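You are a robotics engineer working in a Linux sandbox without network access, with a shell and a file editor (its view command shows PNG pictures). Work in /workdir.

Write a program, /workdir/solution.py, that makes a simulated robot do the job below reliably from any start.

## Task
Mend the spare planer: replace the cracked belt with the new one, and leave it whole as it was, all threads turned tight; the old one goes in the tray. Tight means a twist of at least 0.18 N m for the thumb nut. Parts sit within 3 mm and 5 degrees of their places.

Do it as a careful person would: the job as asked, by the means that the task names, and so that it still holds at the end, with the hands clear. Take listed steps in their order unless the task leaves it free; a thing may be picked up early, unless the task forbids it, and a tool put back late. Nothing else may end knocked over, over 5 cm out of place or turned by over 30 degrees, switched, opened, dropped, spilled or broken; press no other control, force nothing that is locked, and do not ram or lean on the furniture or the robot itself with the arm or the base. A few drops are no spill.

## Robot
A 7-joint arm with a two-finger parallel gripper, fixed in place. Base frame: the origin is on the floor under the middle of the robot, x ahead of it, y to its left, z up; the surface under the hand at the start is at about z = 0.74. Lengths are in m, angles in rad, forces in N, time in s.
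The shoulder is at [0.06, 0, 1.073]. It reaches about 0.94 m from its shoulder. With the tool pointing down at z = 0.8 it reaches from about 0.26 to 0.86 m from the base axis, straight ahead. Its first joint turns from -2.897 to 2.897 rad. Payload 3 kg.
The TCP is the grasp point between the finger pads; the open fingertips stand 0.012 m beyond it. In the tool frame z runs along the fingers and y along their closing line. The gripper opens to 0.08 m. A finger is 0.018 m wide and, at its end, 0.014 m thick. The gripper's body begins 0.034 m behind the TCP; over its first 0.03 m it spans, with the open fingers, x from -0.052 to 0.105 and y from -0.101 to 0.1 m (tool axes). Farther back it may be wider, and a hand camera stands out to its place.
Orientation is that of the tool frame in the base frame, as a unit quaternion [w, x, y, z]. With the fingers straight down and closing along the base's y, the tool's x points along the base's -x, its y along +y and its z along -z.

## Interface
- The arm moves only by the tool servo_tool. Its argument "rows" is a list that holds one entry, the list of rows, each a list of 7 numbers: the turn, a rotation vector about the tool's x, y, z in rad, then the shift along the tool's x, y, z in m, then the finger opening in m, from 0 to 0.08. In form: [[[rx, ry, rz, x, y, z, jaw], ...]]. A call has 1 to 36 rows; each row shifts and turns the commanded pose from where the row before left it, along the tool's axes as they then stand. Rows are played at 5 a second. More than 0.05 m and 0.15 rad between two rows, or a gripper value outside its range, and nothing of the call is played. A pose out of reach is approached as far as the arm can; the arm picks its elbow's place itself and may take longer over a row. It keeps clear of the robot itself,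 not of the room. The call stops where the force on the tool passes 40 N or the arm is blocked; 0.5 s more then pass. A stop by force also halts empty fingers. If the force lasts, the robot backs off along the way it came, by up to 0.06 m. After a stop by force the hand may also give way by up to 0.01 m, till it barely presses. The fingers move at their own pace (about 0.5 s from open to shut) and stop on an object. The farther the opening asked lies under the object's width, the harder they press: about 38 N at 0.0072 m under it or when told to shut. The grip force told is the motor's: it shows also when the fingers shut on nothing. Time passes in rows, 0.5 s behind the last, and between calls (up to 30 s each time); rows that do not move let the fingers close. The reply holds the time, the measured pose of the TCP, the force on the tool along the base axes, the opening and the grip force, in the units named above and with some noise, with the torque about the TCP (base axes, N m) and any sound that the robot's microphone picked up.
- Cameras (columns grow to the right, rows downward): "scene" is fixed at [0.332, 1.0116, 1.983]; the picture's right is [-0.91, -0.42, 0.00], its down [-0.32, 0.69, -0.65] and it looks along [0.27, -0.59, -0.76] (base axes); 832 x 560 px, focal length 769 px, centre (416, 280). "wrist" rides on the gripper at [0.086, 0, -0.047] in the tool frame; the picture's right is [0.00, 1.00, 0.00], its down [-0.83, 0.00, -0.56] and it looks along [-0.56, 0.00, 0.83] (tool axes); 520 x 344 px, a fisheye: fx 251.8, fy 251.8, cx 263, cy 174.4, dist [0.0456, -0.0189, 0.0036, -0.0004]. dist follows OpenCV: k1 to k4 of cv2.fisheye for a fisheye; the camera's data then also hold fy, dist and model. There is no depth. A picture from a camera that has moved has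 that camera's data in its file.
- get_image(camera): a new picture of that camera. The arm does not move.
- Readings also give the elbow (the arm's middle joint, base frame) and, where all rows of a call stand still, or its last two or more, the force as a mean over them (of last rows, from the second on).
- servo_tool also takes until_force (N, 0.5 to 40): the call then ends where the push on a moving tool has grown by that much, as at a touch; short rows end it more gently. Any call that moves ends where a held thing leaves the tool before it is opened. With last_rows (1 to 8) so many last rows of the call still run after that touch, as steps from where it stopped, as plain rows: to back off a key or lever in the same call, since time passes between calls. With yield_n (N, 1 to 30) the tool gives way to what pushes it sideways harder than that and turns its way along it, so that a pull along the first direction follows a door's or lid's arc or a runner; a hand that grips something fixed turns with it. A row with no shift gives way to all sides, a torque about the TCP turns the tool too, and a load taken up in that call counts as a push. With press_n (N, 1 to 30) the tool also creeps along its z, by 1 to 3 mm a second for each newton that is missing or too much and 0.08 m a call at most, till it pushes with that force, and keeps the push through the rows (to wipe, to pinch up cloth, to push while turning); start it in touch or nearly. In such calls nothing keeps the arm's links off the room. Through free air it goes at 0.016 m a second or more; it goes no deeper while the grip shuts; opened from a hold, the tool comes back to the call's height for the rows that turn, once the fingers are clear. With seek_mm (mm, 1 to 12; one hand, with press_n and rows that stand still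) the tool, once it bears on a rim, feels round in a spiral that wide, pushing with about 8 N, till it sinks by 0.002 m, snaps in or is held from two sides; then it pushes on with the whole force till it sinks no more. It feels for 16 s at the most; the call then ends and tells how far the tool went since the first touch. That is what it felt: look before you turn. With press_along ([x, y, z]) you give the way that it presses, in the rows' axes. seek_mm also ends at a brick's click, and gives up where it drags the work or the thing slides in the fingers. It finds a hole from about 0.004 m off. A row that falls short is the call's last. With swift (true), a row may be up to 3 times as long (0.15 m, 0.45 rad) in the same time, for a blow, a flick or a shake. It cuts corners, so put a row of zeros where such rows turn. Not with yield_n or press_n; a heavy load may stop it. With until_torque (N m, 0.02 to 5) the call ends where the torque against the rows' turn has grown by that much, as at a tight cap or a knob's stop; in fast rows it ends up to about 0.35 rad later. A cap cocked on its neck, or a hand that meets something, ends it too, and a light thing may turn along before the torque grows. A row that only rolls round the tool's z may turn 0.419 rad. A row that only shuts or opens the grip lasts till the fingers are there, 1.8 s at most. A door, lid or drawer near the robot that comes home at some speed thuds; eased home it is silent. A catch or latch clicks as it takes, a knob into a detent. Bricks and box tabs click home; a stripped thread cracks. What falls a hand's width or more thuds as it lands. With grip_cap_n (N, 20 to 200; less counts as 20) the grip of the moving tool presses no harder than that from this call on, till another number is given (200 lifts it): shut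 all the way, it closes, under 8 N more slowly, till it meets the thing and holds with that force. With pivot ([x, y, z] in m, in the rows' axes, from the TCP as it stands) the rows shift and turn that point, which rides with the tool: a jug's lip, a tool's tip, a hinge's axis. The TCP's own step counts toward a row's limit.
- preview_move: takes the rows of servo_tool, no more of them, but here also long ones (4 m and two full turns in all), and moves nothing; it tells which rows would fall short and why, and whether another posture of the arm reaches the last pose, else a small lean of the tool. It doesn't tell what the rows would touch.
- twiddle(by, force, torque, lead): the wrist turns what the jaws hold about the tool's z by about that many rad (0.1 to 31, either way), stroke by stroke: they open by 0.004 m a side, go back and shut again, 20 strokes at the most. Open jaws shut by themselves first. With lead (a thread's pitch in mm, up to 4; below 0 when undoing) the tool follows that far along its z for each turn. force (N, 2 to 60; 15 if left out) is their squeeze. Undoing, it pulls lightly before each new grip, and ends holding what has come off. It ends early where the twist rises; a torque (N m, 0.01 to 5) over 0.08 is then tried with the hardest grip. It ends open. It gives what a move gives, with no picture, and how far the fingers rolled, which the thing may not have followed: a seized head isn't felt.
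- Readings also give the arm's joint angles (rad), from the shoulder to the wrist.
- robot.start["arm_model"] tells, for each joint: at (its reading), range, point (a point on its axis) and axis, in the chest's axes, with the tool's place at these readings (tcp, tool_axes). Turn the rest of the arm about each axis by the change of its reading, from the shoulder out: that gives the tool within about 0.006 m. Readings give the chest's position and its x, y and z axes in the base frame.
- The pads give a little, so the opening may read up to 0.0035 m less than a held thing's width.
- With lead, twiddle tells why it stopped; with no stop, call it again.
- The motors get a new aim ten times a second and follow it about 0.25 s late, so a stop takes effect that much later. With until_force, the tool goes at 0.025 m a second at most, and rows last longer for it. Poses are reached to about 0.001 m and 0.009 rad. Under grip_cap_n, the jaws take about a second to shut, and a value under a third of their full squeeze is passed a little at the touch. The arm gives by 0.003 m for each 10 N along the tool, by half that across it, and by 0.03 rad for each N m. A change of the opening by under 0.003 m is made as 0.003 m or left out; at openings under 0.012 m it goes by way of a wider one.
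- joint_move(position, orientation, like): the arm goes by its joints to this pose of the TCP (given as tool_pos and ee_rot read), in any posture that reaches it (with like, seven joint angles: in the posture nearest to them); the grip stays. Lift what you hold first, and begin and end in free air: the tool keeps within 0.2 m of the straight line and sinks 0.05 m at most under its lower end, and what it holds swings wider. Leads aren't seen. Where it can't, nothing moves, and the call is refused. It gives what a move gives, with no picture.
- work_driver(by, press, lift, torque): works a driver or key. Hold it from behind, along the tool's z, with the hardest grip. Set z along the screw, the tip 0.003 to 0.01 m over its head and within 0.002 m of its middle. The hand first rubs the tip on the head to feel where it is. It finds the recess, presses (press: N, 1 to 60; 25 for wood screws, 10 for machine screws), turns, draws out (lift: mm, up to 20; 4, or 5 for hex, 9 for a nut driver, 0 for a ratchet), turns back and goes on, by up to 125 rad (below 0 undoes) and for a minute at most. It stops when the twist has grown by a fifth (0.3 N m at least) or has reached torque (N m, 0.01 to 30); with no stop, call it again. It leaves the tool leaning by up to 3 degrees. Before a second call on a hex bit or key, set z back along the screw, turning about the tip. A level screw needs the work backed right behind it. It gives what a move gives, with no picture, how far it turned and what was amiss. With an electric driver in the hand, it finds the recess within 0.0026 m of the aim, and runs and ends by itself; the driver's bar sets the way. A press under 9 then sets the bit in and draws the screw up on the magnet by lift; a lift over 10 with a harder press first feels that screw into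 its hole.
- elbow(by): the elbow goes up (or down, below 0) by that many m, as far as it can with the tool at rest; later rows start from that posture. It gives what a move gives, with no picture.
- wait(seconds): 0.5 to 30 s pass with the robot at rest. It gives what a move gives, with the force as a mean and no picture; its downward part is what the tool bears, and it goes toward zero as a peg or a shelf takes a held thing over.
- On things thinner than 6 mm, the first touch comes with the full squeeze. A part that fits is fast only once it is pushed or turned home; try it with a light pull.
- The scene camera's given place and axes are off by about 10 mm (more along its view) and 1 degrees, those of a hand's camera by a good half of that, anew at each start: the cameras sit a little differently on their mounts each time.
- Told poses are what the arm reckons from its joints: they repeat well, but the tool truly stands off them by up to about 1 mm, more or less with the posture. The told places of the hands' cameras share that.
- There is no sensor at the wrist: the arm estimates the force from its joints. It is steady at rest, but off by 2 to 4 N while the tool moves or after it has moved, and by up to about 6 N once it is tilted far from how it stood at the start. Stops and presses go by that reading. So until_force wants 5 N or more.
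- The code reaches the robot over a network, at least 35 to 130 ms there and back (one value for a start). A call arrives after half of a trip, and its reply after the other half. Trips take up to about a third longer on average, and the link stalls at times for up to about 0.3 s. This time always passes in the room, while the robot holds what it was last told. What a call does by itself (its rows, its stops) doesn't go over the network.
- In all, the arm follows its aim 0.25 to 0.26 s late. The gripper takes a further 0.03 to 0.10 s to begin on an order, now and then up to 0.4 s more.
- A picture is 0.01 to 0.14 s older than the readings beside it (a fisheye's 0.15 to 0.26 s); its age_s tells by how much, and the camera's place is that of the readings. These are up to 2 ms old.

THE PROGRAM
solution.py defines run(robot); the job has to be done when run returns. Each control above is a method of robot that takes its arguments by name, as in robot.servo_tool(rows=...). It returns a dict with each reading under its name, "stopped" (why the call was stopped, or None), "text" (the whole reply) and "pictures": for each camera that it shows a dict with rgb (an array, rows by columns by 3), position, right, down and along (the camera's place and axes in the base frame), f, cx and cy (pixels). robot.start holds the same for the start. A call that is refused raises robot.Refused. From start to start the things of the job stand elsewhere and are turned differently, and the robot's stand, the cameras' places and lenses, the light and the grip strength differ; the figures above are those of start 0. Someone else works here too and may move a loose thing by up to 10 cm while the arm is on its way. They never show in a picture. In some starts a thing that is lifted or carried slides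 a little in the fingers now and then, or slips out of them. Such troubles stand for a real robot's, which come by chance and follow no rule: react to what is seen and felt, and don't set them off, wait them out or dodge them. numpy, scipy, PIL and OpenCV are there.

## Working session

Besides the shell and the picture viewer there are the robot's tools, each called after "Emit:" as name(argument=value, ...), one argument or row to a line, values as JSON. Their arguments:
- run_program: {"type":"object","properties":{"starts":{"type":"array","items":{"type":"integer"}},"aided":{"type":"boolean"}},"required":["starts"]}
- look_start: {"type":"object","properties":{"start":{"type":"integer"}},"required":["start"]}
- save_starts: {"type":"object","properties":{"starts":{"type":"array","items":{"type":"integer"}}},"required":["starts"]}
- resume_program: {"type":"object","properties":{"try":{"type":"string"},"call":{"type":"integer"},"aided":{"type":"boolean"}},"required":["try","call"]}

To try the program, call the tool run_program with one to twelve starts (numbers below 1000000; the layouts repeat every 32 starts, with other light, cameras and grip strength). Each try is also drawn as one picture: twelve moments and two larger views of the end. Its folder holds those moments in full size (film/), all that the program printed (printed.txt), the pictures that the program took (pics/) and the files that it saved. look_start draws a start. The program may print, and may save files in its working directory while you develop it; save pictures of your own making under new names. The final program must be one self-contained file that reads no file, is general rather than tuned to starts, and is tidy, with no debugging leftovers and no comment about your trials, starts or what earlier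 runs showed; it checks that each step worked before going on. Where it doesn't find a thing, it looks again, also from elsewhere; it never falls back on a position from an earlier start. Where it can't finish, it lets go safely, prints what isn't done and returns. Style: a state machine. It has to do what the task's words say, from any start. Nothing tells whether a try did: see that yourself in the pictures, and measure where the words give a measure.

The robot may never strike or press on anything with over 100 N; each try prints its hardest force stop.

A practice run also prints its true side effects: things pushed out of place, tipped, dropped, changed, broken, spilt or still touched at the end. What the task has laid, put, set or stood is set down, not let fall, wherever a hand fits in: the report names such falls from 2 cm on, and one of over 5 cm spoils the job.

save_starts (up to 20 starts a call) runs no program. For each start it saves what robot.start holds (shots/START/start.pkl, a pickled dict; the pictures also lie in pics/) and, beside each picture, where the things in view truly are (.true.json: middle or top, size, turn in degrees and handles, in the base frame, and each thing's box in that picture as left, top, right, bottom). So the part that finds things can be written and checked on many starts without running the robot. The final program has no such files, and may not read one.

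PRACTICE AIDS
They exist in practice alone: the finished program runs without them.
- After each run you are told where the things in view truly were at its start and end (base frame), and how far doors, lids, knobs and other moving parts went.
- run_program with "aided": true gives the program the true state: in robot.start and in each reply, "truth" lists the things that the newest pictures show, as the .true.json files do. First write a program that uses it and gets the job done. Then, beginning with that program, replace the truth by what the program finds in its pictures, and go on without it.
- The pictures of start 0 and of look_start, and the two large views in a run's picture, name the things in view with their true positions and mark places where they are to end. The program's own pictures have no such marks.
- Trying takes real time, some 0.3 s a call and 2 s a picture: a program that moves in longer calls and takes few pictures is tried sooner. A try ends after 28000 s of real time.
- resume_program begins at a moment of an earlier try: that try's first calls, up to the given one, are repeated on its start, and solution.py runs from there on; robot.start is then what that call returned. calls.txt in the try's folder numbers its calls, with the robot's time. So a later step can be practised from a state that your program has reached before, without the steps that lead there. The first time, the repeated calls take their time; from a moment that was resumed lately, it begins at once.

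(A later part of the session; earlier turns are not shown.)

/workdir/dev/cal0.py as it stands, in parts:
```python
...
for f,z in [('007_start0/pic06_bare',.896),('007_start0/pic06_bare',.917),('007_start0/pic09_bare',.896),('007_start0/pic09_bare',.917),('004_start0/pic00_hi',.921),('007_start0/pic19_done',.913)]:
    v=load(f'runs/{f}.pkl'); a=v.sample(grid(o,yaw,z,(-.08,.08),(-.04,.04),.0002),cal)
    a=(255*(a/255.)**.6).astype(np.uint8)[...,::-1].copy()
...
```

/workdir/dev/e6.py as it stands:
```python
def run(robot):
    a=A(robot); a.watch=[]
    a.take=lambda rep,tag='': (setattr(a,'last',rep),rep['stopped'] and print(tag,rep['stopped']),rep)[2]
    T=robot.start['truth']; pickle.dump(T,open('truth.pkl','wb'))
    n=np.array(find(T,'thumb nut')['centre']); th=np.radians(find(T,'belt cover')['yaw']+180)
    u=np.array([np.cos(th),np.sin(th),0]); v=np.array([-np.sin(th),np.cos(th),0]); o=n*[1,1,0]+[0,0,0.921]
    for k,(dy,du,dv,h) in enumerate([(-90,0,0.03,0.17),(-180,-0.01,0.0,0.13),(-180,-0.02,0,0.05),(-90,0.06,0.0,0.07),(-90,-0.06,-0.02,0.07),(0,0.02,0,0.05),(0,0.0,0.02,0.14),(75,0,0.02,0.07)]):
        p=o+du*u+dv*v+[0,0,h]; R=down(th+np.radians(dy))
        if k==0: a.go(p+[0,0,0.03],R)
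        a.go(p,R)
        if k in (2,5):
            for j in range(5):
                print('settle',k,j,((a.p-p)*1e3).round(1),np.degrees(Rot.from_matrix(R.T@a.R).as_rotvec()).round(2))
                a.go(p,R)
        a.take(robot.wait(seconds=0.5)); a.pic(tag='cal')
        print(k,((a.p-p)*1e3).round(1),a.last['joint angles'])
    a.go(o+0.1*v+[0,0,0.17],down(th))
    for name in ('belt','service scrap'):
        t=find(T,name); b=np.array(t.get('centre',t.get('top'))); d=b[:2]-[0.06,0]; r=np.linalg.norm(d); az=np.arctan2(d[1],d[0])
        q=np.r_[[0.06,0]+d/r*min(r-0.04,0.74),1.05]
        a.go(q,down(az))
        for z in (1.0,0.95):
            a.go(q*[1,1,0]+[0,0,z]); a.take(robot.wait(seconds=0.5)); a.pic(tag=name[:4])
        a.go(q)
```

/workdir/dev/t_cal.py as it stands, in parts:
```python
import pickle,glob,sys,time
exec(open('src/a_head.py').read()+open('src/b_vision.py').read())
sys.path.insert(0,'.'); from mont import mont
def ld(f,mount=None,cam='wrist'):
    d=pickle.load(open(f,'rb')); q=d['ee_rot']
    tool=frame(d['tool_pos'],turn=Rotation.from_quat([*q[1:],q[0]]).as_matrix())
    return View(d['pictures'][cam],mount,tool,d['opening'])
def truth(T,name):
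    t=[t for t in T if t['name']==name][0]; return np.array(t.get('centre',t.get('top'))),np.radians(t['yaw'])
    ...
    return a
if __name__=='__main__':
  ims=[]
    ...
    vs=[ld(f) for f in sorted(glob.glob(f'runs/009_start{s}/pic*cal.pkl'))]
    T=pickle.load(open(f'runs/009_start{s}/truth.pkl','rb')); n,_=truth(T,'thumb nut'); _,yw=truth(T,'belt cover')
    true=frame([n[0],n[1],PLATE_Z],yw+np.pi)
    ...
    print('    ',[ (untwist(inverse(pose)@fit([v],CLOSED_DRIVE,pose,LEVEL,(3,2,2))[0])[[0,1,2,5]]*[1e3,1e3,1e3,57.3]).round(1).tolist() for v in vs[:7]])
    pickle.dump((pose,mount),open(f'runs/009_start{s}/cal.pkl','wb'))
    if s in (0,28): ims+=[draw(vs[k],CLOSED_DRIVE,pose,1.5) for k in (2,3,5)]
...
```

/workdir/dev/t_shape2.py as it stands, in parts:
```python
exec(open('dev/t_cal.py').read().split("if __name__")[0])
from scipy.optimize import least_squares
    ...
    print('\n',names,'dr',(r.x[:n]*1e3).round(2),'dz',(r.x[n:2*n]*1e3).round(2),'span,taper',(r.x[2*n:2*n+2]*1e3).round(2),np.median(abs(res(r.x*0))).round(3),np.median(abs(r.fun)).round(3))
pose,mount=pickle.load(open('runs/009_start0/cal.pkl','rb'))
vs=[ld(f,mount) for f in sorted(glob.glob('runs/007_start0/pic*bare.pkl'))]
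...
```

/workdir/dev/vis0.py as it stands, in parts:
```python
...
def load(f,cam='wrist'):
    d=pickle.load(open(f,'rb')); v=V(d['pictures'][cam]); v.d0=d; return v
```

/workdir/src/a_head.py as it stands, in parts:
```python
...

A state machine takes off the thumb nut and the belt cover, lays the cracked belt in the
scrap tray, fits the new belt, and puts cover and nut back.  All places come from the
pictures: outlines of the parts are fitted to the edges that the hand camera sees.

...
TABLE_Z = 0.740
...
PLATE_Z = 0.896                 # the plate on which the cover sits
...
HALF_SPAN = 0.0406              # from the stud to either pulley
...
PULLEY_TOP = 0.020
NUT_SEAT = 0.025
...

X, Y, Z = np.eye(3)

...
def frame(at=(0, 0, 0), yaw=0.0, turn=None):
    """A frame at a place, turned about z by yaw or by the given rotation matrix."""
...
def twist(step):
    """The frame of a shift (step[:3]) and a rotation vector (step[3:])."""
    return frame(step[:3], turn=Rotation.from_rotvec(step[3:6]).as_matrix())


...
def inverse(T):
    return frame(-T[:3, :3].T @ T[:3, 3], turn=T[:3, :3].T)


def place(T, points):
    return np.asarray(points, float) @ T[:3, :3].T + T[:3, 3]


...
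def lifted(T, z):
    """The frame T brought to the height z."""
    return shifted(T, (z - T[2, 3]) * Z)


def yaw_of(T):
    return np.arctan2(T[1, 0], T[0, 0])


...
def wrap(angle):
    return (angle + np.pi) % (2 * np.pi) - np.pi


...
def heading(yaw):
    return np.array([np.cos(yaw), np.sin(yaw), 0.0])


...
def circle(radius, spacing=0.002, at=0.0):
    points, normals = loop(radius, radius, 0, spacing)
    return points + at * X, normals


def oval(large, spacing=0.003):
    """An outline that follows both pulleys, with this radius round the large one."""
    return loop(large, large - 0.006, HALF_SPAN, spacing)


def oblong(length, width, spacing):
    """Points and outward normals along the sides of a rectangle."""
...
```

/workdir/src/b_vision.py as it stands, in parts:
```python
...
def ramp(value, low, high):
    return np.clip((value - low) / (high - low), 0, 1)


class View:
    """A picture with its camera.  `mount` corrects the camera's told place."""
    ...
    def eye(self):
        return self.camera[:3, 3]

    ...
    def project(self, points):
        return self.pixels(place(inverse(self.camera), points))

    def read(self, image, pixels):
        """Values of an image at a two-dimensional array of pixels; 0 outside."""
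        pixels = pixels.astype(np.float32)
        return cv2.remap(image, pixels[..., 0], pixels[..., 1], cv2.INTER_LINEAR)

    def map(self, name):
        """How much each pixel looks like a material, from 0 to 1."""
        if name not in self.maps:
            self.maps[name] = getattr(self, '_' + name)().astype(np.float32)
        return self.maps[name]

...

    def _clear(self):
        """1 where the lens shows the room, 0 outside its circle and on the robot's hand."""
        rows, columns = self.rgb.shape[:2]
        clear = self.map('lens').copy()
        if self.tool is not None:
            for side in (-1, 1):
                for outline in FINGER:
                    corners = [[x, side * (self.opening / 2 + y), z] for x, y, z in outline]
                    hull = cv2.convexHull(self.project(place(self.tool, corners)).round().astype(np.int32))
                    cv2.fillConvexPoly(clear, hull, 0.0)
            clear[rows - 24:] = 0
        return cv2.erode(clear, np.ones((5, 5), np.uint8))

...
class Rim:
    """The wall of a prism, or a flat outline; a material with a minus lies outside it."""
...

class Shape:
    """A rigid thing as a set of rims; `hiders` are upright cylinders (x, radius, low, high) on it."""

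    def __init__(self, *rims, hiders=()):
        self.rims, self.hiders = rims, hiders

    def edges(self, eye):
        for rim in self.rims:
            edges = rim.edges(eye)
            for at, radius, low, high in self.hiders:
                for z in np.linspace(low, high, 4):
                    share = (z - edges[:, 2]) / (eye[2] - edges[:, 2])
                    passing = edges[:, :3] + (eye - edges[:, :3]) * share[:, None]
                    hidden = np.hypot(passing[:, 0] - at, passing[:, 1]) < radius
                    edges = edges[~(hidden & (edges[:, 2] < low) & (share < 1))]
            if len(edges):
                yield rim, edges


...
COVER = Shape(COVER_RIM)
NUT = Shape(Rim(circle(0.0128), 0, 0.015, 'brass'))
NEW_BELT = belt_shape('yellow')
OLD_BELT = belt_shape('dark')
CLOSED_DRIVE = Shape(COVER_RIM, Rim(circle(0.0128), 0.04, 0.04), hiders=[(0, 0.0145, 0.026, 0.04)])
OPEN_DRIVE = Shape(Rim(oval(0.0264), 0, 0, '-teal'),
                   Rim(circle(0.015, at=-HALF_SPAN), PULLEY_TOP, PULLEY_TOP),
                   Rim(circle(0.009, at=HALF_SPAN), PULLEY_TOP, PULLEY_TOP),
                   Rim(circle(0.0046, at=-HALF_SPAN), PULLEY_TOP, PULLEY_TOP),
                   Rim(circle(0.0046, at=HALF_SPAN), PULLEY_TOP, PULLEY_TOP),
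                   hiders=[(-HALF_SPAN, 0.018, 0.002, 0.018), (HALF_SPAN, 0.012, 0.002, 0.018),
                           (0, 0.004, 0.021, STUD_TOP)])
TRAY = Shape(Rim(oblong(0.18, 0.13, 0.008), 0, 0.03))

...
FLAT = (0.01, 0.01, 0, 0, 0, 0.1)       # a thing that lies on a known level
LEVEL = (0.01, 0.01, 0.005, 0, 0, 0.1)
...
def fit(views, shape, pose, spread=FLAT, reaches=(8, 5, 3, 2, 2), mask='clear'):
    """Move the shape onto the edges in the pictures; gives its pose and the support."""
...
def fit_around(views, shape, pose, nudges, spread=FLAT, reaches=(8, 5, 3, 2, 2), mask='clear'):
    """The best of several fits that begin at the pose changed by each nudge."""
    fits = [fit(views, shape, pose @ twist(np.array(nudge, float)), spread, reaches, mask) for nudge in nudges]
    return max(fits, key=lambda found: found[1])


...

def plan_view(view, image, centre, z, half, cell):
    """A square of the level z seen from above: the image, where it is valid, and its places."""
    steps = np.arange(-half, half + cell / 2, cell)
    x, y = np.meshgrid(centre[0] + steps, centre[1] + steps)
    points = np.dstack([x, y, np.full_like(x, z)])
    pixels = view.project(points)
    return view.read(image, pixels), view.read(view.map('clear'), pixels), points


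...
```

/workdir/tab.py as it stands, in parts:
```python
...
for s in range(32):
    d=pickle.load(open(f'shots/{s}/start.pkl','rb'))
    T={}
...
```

View /workdir/v/a.png

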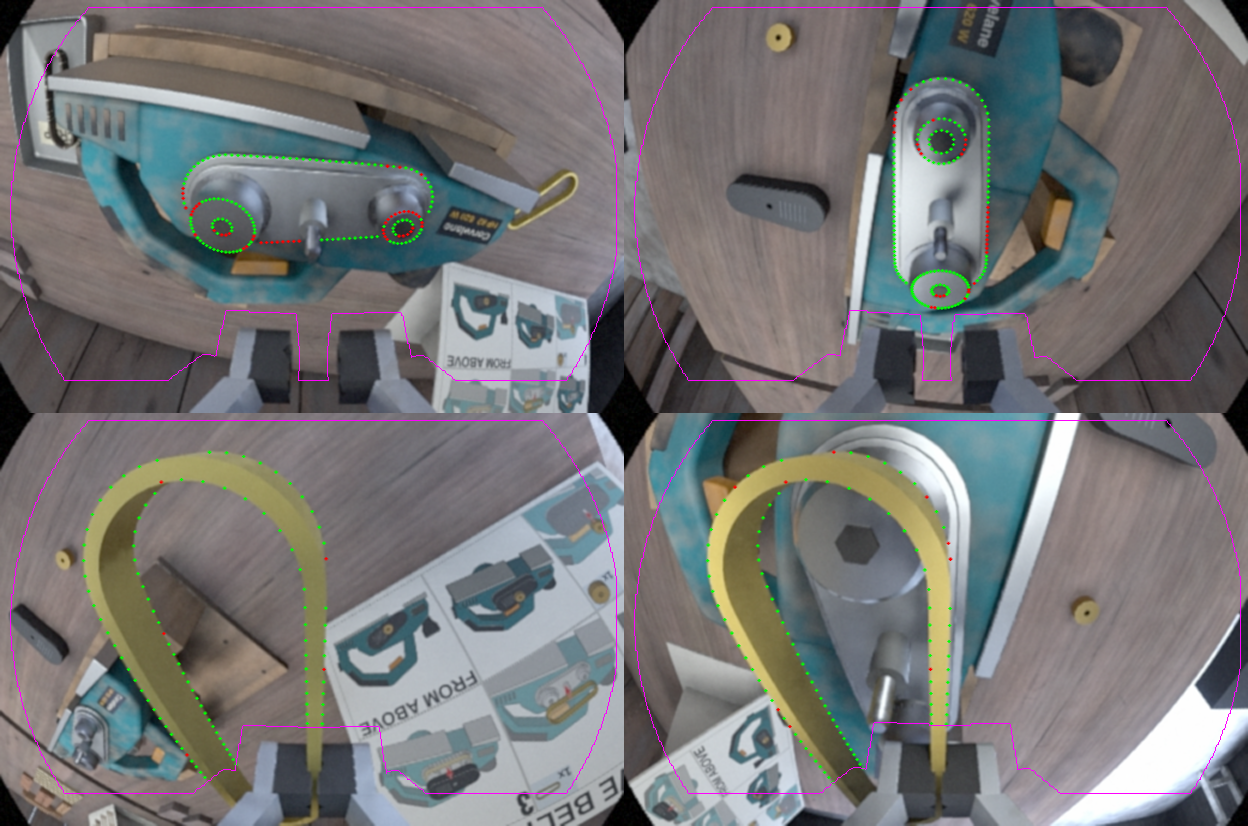

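```bash
cd /workdir
python3 - <<'E'
s=open('src/b_vision.py').read()
s=s.replace("""Rim(oval(0.0264), 0, 0, '-teal'),
                   Rim(circle(0.015, at=-HALF_SPAN), PULLEY_TOP, PULLEY_TOP),
                   Rim(circle(0.009, at=HALF_SPAN), PULLEY_TOP, PULLEY_TOP),
                   Rim(circle(0.0046, at=-HALF_SPAN), PULLEY_TOP, PULLEY_TOP),
                   Rim(circle(0.0046, at=HALF_SPAN), PULLEY_TOP, PULLEY_TOP),""","""Rim(oval(0.0263), -0.0005, -0.0005, '-teal'),
                   Rim(circle(0.0145, at=-HALF_SPAN), 0.0202, 0.0202),
                   Rim(circle(0.0085, at=HALF_SPAN), 0.0202, 0.0202),
                   Rim(circle(0.0048, at=-HALF_SPAN), 0.0207, 0.0207),
                   Rim(circle(0.0048, at=HALF_SPAN), 0.0207, 0.0207),""")
s=s.replace('''    def _clear(self):''','''    def _grey(self):
        red, yellow, _ = np.moveaxis(self.map('tints'), 2, 0)
        return ramp(np.abs(red + 0.005), 0.06, 0.025) * ramp(yellow, 0.16, 0.1)

    def _white(self):
        return self.map('grey') * ramp(self.map('tints')[..., 2], 60, 105)

    def _table(self):
        red, yellow, bright = np.moveaxis(self.map('tints'), 2, 0)
        return ramp(np.abs(red - 0.06), 0.055, 0.04) * ramp(np.abs(yellow - 0.01), 0.08, 0.06) * (bright > 30)

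    def _housing(self):
        red, yellow, _ = np.moveaxis(self.map('tints'), 2, 0)
        return ramp(-red - np.abs(yellow + 0.06), 0.12, 0.3)

    def _clear(self):''')
s=s.replace('''class Shape:''','''class Sheet:
    """The four edges of a rectangle that leans back from its foot."""

    def __init__(self, width, height, lean, material):
        points, normals = oblong(height, width, 0.01)
        slope = twist([0, 0, 0, 0, -lean, 0])
        self.lines = np.c_[place(slope, points + height / 2 * X), place(slope, np.cross(Z, normals)),
                           place(slope, normals)]
        self.material = material

    def edges(self, eye):
        return self.lines


class Shape:''')
s=s.replace('''TRAY = Shape(Rim(oblong(0.18, 0.13, 0.008), 0, 0.03))''','''TRAY = Shape(Rim(oblong(*TRAY_SIZE[:2], 0.008), 0, TRAY_SIZE[2], 'grey'))
CARD = Shape(Sheet(*CARD_SIZE, CARD_LEAN, 'white'))''')
i=s.index("def plan_view"); s=s[:i].rstrip()+"\n"
open('src/b_vision.py','w').write(s)
s=open('src/a_head.py').read()
s=s.replace("X, Y, Z = np.eye(3)","""TRAY_SIZE = (0.18, 0.13, 0.03)
CARD_SIZE = (0.42, 0.297)       # the instruction card that stands on the table
CARD_LEAN = np.radians(60)

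X, Y, Z = np.eye(3)""")
open('src/a_head.py','w').write(s)
E
cat > src/c_find.py <<'E'


# ------------------------------------------------------------------------------ searching

def plan_view(view, name, centre, z, half, cell):
    """A material's map on a square of the level z, seen from above, and the cells' places."""
    steps = np.arange(-half, half + cell / 2, cell)
    x, y = np.meshgrid(centre[0] + steps, centre[1] + steps)
    points = np.dstack([x, y, np.full_like(x, z)])
    return view.read(view.map(name) * view.map('clear'), view.project(points)), points


def peaks(score, count, apart):
    """Rows and columns of the highest few places of a score."""
    score = score.copy()
    for _ in range(count):
        row, column = np.unravel_index(score.argmax(), score.shape)
        yield row, column
        cv2.circle(score, (int(column), int(row)), apart, -9.0, -1)


def rectangle(x0, x1, y0, y1):
    return np.array([[x0, y0, 0], [x1, y0, 0], [x1, y1, 0], [x0, y1, 0]], float)


class Pattern:
    """How a thing looks from above: a figure of its material on a ground of something else.

    Figure and ground are lists of (outline, 1 to add it or 0 to cut it out), at the height `level`.
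    """

    def __init__(self, shape, material, level, figure, ground, cell, yaws, least, flips=(0,)):
        self.shape, self.material, self.level, self.cell = shape, material, level, cell
        self.figure, self.ground, self.least = figure, ground, least
        self.yaws, self.flips = np.radians(yaws), np.radians(flips)

    def kernel(self, yaw):
        half = int(max(np.abs(outline).sum(1).max() for outline, _ in self.figure + self.ground) / self.cell) + 2
        layers = []
        for outlines in (self.figure, self.ground):
            layer = np.zeros((2 * half + 1,) * 2, np.uint8)
            for outline, value in outlines:
                corners = place(frame(yaw=yaw), outline)[:, :2] / self.cell + half
                cv2.fillPoly(layer, [(corners * 16).round().astype(np.int32)], 255 * value, cv2.LINE_8, 4)
            layers.append(layer.astype(np.float32) / layer.sum())
        return layers[0] - layers[1]

    def search(self, view, centre, z, half, yaw=0.0, count=3, spread=FLAT):
        """Sightings (merit, pose, support) of the thing standing on the level z, best first."""
        image, points = plan_view(view, self.material, centre, z + self.level, half, self.cell)
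        scores = np.array([cv2.filter2D(image, -1, self.kernel(yaw + turn), borderType=cv2.BORDER_CONSTANT)
                           for turn in self.yaws])
        best = scores.max(0)
        sightings = []
        for row, column in peaks(best, count, round(0.02 / self.cell)):
            if best[row, column] < self.least:
                break
            guess = frame([*points[row, column, :2], z], yaw + self.yaws[scores[:, row, column].argmax()])
            pose, backed = fit_around([view], self.shape, guess, [(0, 0, 0, 0, 0, flip) for flip in self.flips],
                                      spread, (7, 5, 3, 3, 2, 2))
            sightings.append((backed * np.sqrt(best[row, column]), pose, backed))
        return sorted(sightings, key=lambda sighting: -sighting[0])


def belt_pattern(shape, material, least):
    return Pattern(shape, material, 0.007, [(oval(0.0215)[0], 1), (oval(0.0165)[0], 0)],
                   [(oval(0.031)[0], 1), (oval(0.025)[0], 0), (oval(0.013)[0], 1)],
                   0.002, range(0, 360, 6), least, flips=(0, 180))


def cover_pattern(shape):
    return Pattern(shape, 'black', 0.016, [(oval(0.024)[0], 1)], [(oval(0.045)[0], 1), (oval(0.031)[0], 0)],
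                   0.003, range(0, 360, 8), 0.2, flips=(0, 180))


NEW_BELT_PATTERN = belt_pattern(NEW_BELT, 'yellow', 0.2)
OLD_BELT_PATTERN = belt_pattern(OLD_BELT, 'dark', 0.08)
COVER_PATTERN = cover_pattern(COVER)
NUT_PATTERN = Pattern(NUT, 'brass', 0.010, [(circle(0.012)[0], 1)], [(circle(0.028)[0], 1), (circle(0.019)[0], 0)],
                      0.0015, [0], 0.4)
TRAY_PATTERN = Pattern(TRAY, 'grey', 0.015, [(rectangle(-0.085, 0.085, -0.06, 0.06), 1)],
                       [(rectangle(-0.12, 0.12, -0.095, 0.095), 1), (rectangle(-0.097, 0.097, -0.072, 0.072), 0)],
                       0.004, range(-90, 90, 5), 0.4)
CARD_PATTERN = Pattern(CARD, 'white', 0.0, [(rectangle(0.002, 0.025, -0.2, 0.2), 1)],
                       [(rectangle(-0.03, 0.012, -0.26, 0.26), 1), (rectangle(-0.004, 0.02, -0.22, 0.22), 0)],
                       0.005, range(-45, 46, 3), 0.25)


def housing_places(view, count=2):
    """Where a picture shows large patches of the planer's colour within the arm's reach."""
    cell = 0.01
    image, points = plan_view(view, 'housing', (0, 0), PLATE_Z - 0.02, 1.05, cell)
    score = cv2.GaussianBlur(image, (0, 0), 0.05 / cell)
    score *= np.abs(np.hypot(points[..., 0], points[..., 1]) - 0.68) < 0.35
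    return [(score[at], points[at]) for at in peaks(score, count, round(0.25 / cell)) if score[at] > 0.04]


def find_drive(view, centre):
    """The pose of the belt cover with the nut on it, and the support for it."""
    best = None, 0.0
    for _, nut, _ in NUT_PATTERN.search(view, centre, PLATE_Z + NUT_SEAT, 0.2, count=4):
        turns = [(0, 0, 0, 0, 0, yaw) for yaw in np.radians(np.arange(0, 360, 10))]
        found = fit_around([view], CLOSED_DRIVE, lifted(nut, PLATE_Z), turns, FLAT, (7, 5, 3))
        found = fit([view], CLOSED_DRIVE, found[0], LEVEL, (5, 3, 3, 2))
        best = max(best, found, key=lambda pair: pair[1])
    return best
E
cat > dev/common.py <<'E'
import pickle,glob,sys,time,json
exec(''.join(open(f).read() for f in sorted(glob.glob('src/*.py'))))
sys.path.insert(0,'.'); from mont import mont
np.set_printoptions(legacy='1.25',suppress=True,linewidth=200)
src=open('dev/t_cal.py').read(); exec(src[src.index('def ld('):src.index('if __name__')])
def err(T,c,yaw,off=0.0):
    return ((place(T,[off,0,0])-c)[:2]*1e3).round(1).tolist(),round(np.degrees(wrap(yaw_of(T)-yaw)),1)
E
cat > dev/t_find.py <<'E'
exec(open('dev/common.py').read())
out=[]
for s in range(32):
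    d=pickle.load(open(f'shots/{s}/start.pkl','rb')); T=json.load(open(f'shots/{s}/pics/000_scene.true.json'))['things']
    n,ny=truth(T,'thumb nut'); v=View(d['pictures']['scene'])
    h=housing_places(v); c=CARD_PATTERN.search(v,n+0.35*heading(ny+np.pi),TABLE_Z,0.5,ny+np.pi/2)
    cr=frame(n*[1,1,0],ny+np.pi/2)
    out.append(f"{s}:{[(round(float(a),2),(place(inverse(cr),p)[:2]*100).round().astype(int).tolist()) for a,p in h]} card {[(round(b,2),((inverse(cr)@p)[:2,3]*100).round().astype(int).tolist(),round(np.degrees(yaw_of(inverse(cr)@p)))) for a,p,b in c[:1]]}".replace(' ',''))
print('\n'.join('  '.join(out[i:i+2]) for i in range(0,32,2)))
for s in (0,2,9,12,21,28,29,31):
    T=pickle.load(open(f'runs/009_start{s}/truth.pkl','rb')); pose,mount=pickle.load(open(f'runs/009_start{s}/cal.pkl','rb'))
    n,ny=truth(T,'thumb nut'); cr=frame(n*[1,1,0],ny+np.pi/2); t0=time.time()
    p,b=find_drive(ld(f'runs/009_start{s}/pic00_cal.pkl'),n+[.03,.02,0]); print(s,'drive',round(b,2),err(p,n,yaw_of(pose)),end=' ')
    v=ld(f'runs/009_start{s}/pic08_belt.pkl',mount); c,y=truth(T,'belt')
    print('belt',[(round(a,2),round(b,2),err(p,c,y+np.pi,-.003)) for a,p,b in NEW_BELT_PATTERN.search(v,c+[.03,.02,0],TABLE_Z,.25)],end=' ')
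    print('card',[(round(b,2),((inverse(cr)@p)[:2,3]*100).round().tolist(),round(np.degrees(yaw_of(inverse(cr)@p)))) for a,p,b in CARD_PATTERN.search(v,c,TABLE_Z,.5,ny+np.pi/2)[:1]],end=' ')
    v=ld(f'runs/009_start{s}/pic10_serv.pkl',mount); c,y=truth(T,'service scrap')
    print('tray',[(round(a,2),round(b,2),err(p,c,y+np.pi/2)) for a,p,b in TRAY_PATTERN.search(v,c+[.03,.02,0],TABLE_Z,.25,ny+np.pi/2)],round(time.time()-t0,1))
pose,mount=pickle.load(open('runs/009_start0/cal.pkl','rb'))
for f,pat,c,y,z,off in [('005_start0/pic01_nutparked',NUT_PATTERN,[.531,.081,0],0,.74,0),('008_start0/pic08_nut',NUT_PATTERN,[.531,.081,0],0,.74,0),('005_start0/pic11_open',NUT_PATTERN,[.531,.081,0],0,.74,0),('005_start0/pic07_covparked',COVER_PATTERN,[.531,-.1,0],np.pi,.74,-.003),('008_start0/pic00_cov',COVER_PATTERN,[.531,-.1,0],np.pi,.74,-.003),('008_start0/pic01_cov',COVER_PATTERN,[.531,-.1,0],np.pi,.74,-.003),('005_start0/pic11_open',COVER_PATTERN,[.531,-.1,0],np.pi,.74,-.003),('007_start0/pic05_tray',OLD_BELT_PATTERN,[.722,-.253,0],np.radians(184),.744,-.003),('005_start0/pic11_open',OLD_BELT_PATTERN,[.694,.03,0],np.radians(104),.901,-.003)]:
    print(f,[(round(a,2),round(b,2),err(p,np.array(c),y,off)) for a,p,b in pat.search(ld(f'runs/{f}.pkl',mount),c,z,.2)])
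E
python3 dev/t_find.py
```

```text
0:[(0.18,[1,6]),(0.05,[14,42])]card[(0.09,[-50,22],1)]  1:[(0.29,[3,7]),(0.1,[19,34])]card[(0.9,[24,37],1)]
2:[(0.19,[1,-10]),(0.05,[14,13])]card[(0.06,[-27,80],-45)]  3:[(0.26,[2,7]),(0.06,[21,40])]card[(0.55,[19,37],4)]
4:[(0.25,[2,11]),(0.05,[21,34])]card[(0.78,[24,36],-1)]  5:[(0.22,[1,-11]),(0.07,[11,12])]card[(0.04,[-41,50],-31)]
6:[(0.24,[4,-9]),(0.1,[5,16])]card[(0.03,[-51,61],2)]  7:[(0.24,[3,-11]),(0.08,[15,11])]card[(0.04,[-50,6],-2)]
8:[(0.24,[4,-7]),(0.19,[-17,61])]card[(0.05,[-41,72],-35)]  9:[(0.2,[3,-7]),(0.19,[-13,61])]card[(0.06,[-28,-6],46)]
10:[(0.23,[-10,58]),(0.21,[3,-7])]card[(0.05,[-50,15],0)]  11:[(0.2,[1,-12]),(0.06,[-8,43])]card[(0.08,[-50,61],1)]
12:[(0.24,[2,4]),(0.08,[30,40])]card[(0.02,[-50,5],1)]  13:[(0.21,[1,6]),(0.05,[13,28])]card[(0.81,[17,29],6)]
14:[(0.29,[0,-12]),(0.05,[20,6])]card[(0.05,[-50,62],-1)]  15:[(0.25,[4,4]),(0.08,[14,33])]card[(0.34,[28,2],45)]
16:[(0.2,[0,9]),(0.06,[17,33])]card[(0.5,[20,36],-3)]  17:[(0.22,[4,-9]),(0.06,[23,20])]card[(0.02,[-51,66],4)]
18:[(0.24,[2,6]),(0.08,[22,30])]card[(0.65,[25,34],6)]  19:[(0.22,[2,-9]),(0.04,[0,16])]card[(0.71,[24,36],5)]
20:[(0.2,[2,3]),(0.05,[19,28])]card[(0.55,[20,31],5)]  21:[(0.18,[4,-9])]card[(0.03,[-50,63],-2)]
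22:[(0.2,[0,-5]),(0.18,[-14,72])]card[(0.51,[23,41],-4)]  23:[(0.24,[1,-10]),(0.07,[14,15])]card[(0.12,[-51,55],0)]
24:[(0.22,[3,5]),(0.1,[16,29])]card[(0.61,[20,35],16)]  25:[(0.22,[1,-8]),(0.06,[12,21])]card[(0.04,[-51,39],0)]
26:[(0.23,[2,-13]),(0.08,[-1,12])]card[(0.57,[21,32],9)]  27:[(0.19,[0,-10]),(0.09,[9,15])]card[(0.73,[13,33],0)]
28:[(0.28,[4,2]),(0.11,[22,29])]card[(0.54,[24,27],-5)]  29:[(0.22,[2,-11]),(0.07,[5,14])]card[(0.06,[-50,63],-1)]
30:[(0.22,[4,6]),(0.09,[11,34])]card[(0.14,[41,31],11)]  31:[(0.2,[1,-6]),(0.14,[-16,62])]card[(0.83,[15,36],-1)]
0 drive 0.72 ([-2.3, -0.2], -0.6) belt [(0.54, 0.56, ([0.9, 0.4], 0.3)), (0.39, 0.56, ([0.9, 0.4], 0.3)), (0.35, 0.55, ([1.0, 0.4], 0.3))] card [(0.92, [16.0, 42.0], -5)] tray [(0.59, 0.61, ([2.9, 0.4], -0.2)), (0.35, 0.39, ([-12.6, -0.1], -0.2)), (0.28, 0.32, ([25.6, 1.1], -0.3))] 1.5
2 drive 0.74 ([1.9, -1.7], 0.5) belt [(0.68, 0.71, ([0.9, 1.0], -0.0)), (0.5, 0.71, ([0.9, 0.9], 0.0)), (0.43, 0.7, ([0.9, 0.9], 0.0))] card [(0.01, [-2.0, 84.0], -40)] tray [(0.65, 0.68, ([2.7, 3.5], 0.0)), (0.48, 0.55, ([-2.6, -2.1], 0.1)), (0.32, 0.37, ([22.4, 24.6], 0.0))] 1.1
9 drive 0.78 ([-1.3, -3.9], -0.0) belt [(0.65, 0.68, ([-0.4, -1.1], 0.1)), (0.49, 0.68, ([-0.4, -1.1], 0.1)), (0.37, 0.58, ([0.6, 1.4], 0.2))] card [(0.05, [-17.0, 82.0], -24)] tray [(0.43, 0.47, ([-2.7, -4.1], -0.4)), (0.4, 0.46, ([-6.5, -0.6], -0.4)), (0.24, 0.27, ([14.0, -20.0], -0.5))] 1.1
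12 drive 0.87 ([1.9, -0.9], 0.2) belt [(0.56, 0.6, ([0.4, -0.1], -0.3)), (0.42, 0.6, ([0.4, -0.1], -0.3)), (0.38, 0.6, ([0.4, -0.1], -0.3))] card [(1.0, [21.0, 31.0], -12)] tray [(0.7, 0.72, ([1.2, -0.8], 0.1)), (0.52, 0.59, ([-0.5, -0.9], 0.3)), (0.22, 0.25, ([1.8, -16.6], 0.1))] 1.5
21 drive 0.83 ([-2.2, -8.5], 0.1) belt [(0.65, 0.73, ([2.3, 0.8], -0.2)), (0.49, 0.73, ([2.3, 0.8], -0.2)), (0.35, 0.58, ([0.1, -2.8], -0.3))] card [(0.82, [20.0, 26.0], 7)] tray [(0.68, 0.7, ([2.5, -0.2], 0.0)), (0.48, 0.54, ([-12.2, -0.8], 0.2)), (0.37, 0.41, ([33.0, 0.9], 0.2))] 1.8
28 drive 0.81 ([1.7, -3.8], 0.4) belt [(0.7, 0.75, ([2.2, 0.1], -0.1)), (0.52, 0.75, ([2.2, 0.1], -0.1)), (0.47, 0.75, ([2.2, 0.1], -0.1))] card [(0.81, [23.0, 26.0], -6)] tray [(0.48, 0.49, ([10.7, -4.0], 0.2)), (0.41, 0.46, ([-3.8, -4.6], 0.3)), (0.24, 0.26, ([28.0, -3.3], 0.3))] 1.0
29 drive 0.81 ([-2.6, 0.0], 0.2) belt [(0.56, 0.58, ([0.9, 0.3], -0.4)), (0.32, 0.51, ([-1.5, -8.6], -0.5)), (0.31, 0.43, ([-0.1, -2.9], -0.3))] card [(0.63, [14.0, 27.0], -5)] tray [(0.51, 0.54, ([5.4, 0.3], 0.0)), (0.47, 0.54, ([-3.8, 0.0], 0.0)), (0.27, 0.31, ([25.9, 1.0], -0.0))] 1.1
31 drive 0.78 ([-1.4, -4.7], -0.2) belt [(0.82, 0.88, ([2.1, 1.8], 0.0)), (0.59, 0.87, ([2.1, 1.8], 0.0)), (0.54, 0.88, ([2.1, 1.8], 0.0))] card [(0.84, [18.0, 34.0], -2)] tray [(0.58, 0.61, ([3.9, 0.6], 0.2)), (0.43, 0.5, ([-11.8, 0.0], 0.2)), (0.35, 0.39, ([26.2, 1.5], 0.2))] 1.0
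005_start0/pic01_nutparked [(0.47, 0.49, ([1.7, -0.3], -0.0))]
008_start0/pic08_nut [(0.59, 0.6, ([-0.0, -0.4], -0.0))]
005_start0/pic11_open [(0.55, 0.55, ([-4.8, -1.1], 0.0))]
005_start0/pic07_covparked [(0.62, 0.78, ([0.5, 1.5], 0.7)), (0.22, 0.3, ([15.0, 0.8], 0.8)), (0.17, 0.24, ([-21.5, 3.0], 172.3))]
008_start0/pic00_cov [(0.56, 0.74, ([1.2, 1.2], -0.2)), (0.23, 0.33, ([16.4, -0.2], 1.1)), (0.22, 0.32, ([-29.2, 2.4], 172.3))]
008_start0/pic01_cov [(0.61, 0.84, ([0.7, 0.4], 0.4)), (0.18, 0.27, ([-40.6, 3.1], 172.0)), (0.03, 0.05, ([-62.8, 26.7], 125.9))]
005_start0/pic11_open [(0.74, 0.98, ([1.2, 0.9], 0.1)), (0.69, 0.97, ([1.3, 0.9], 0.1)), (0.64, 0.98, ([1.2, 0.8], 0.1))]
007_start0/pic05_tray [(0.16, 0.33, ([-3.0, 3.6], -4.7)), (0.14, 0.29, ([68.3, 80.9], 179.9)), (0.13, 0.27, ([36.8, 81.0], -8.6))]
005_start0/pic11_open [(0.26, 0.56, ([0.5, 0.6], 0.2)), (0.1, 0.22, ([31.3, -89.6], -74.4)), (0.08, 0.18, ([21.8, -55.0], -75.4))]
```

```bash
cd /workdir; ls; ls src dev runs
```

```text
dev
mm.py
mont.py
pics
runs
shots
solution.py
src
start0
tab.py
v
dev:
cal0.npy
cal0.py
common.py
e1.py
e2.py
e3.py
e4.py
e5.py
e6.py
lib0.py
t_cal.py
t_find.py
t_shape.py
t_shape2.py
vis0.py

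runs:
002_start1
004_start0
005_start0
006_start0
007_start0
008_start0
009_start0
009_start12
009_start2
009_start21
009_start28
009_start29
009_start31
009_start9

src:
a_head.py
b_vision.py
c_find.py
```

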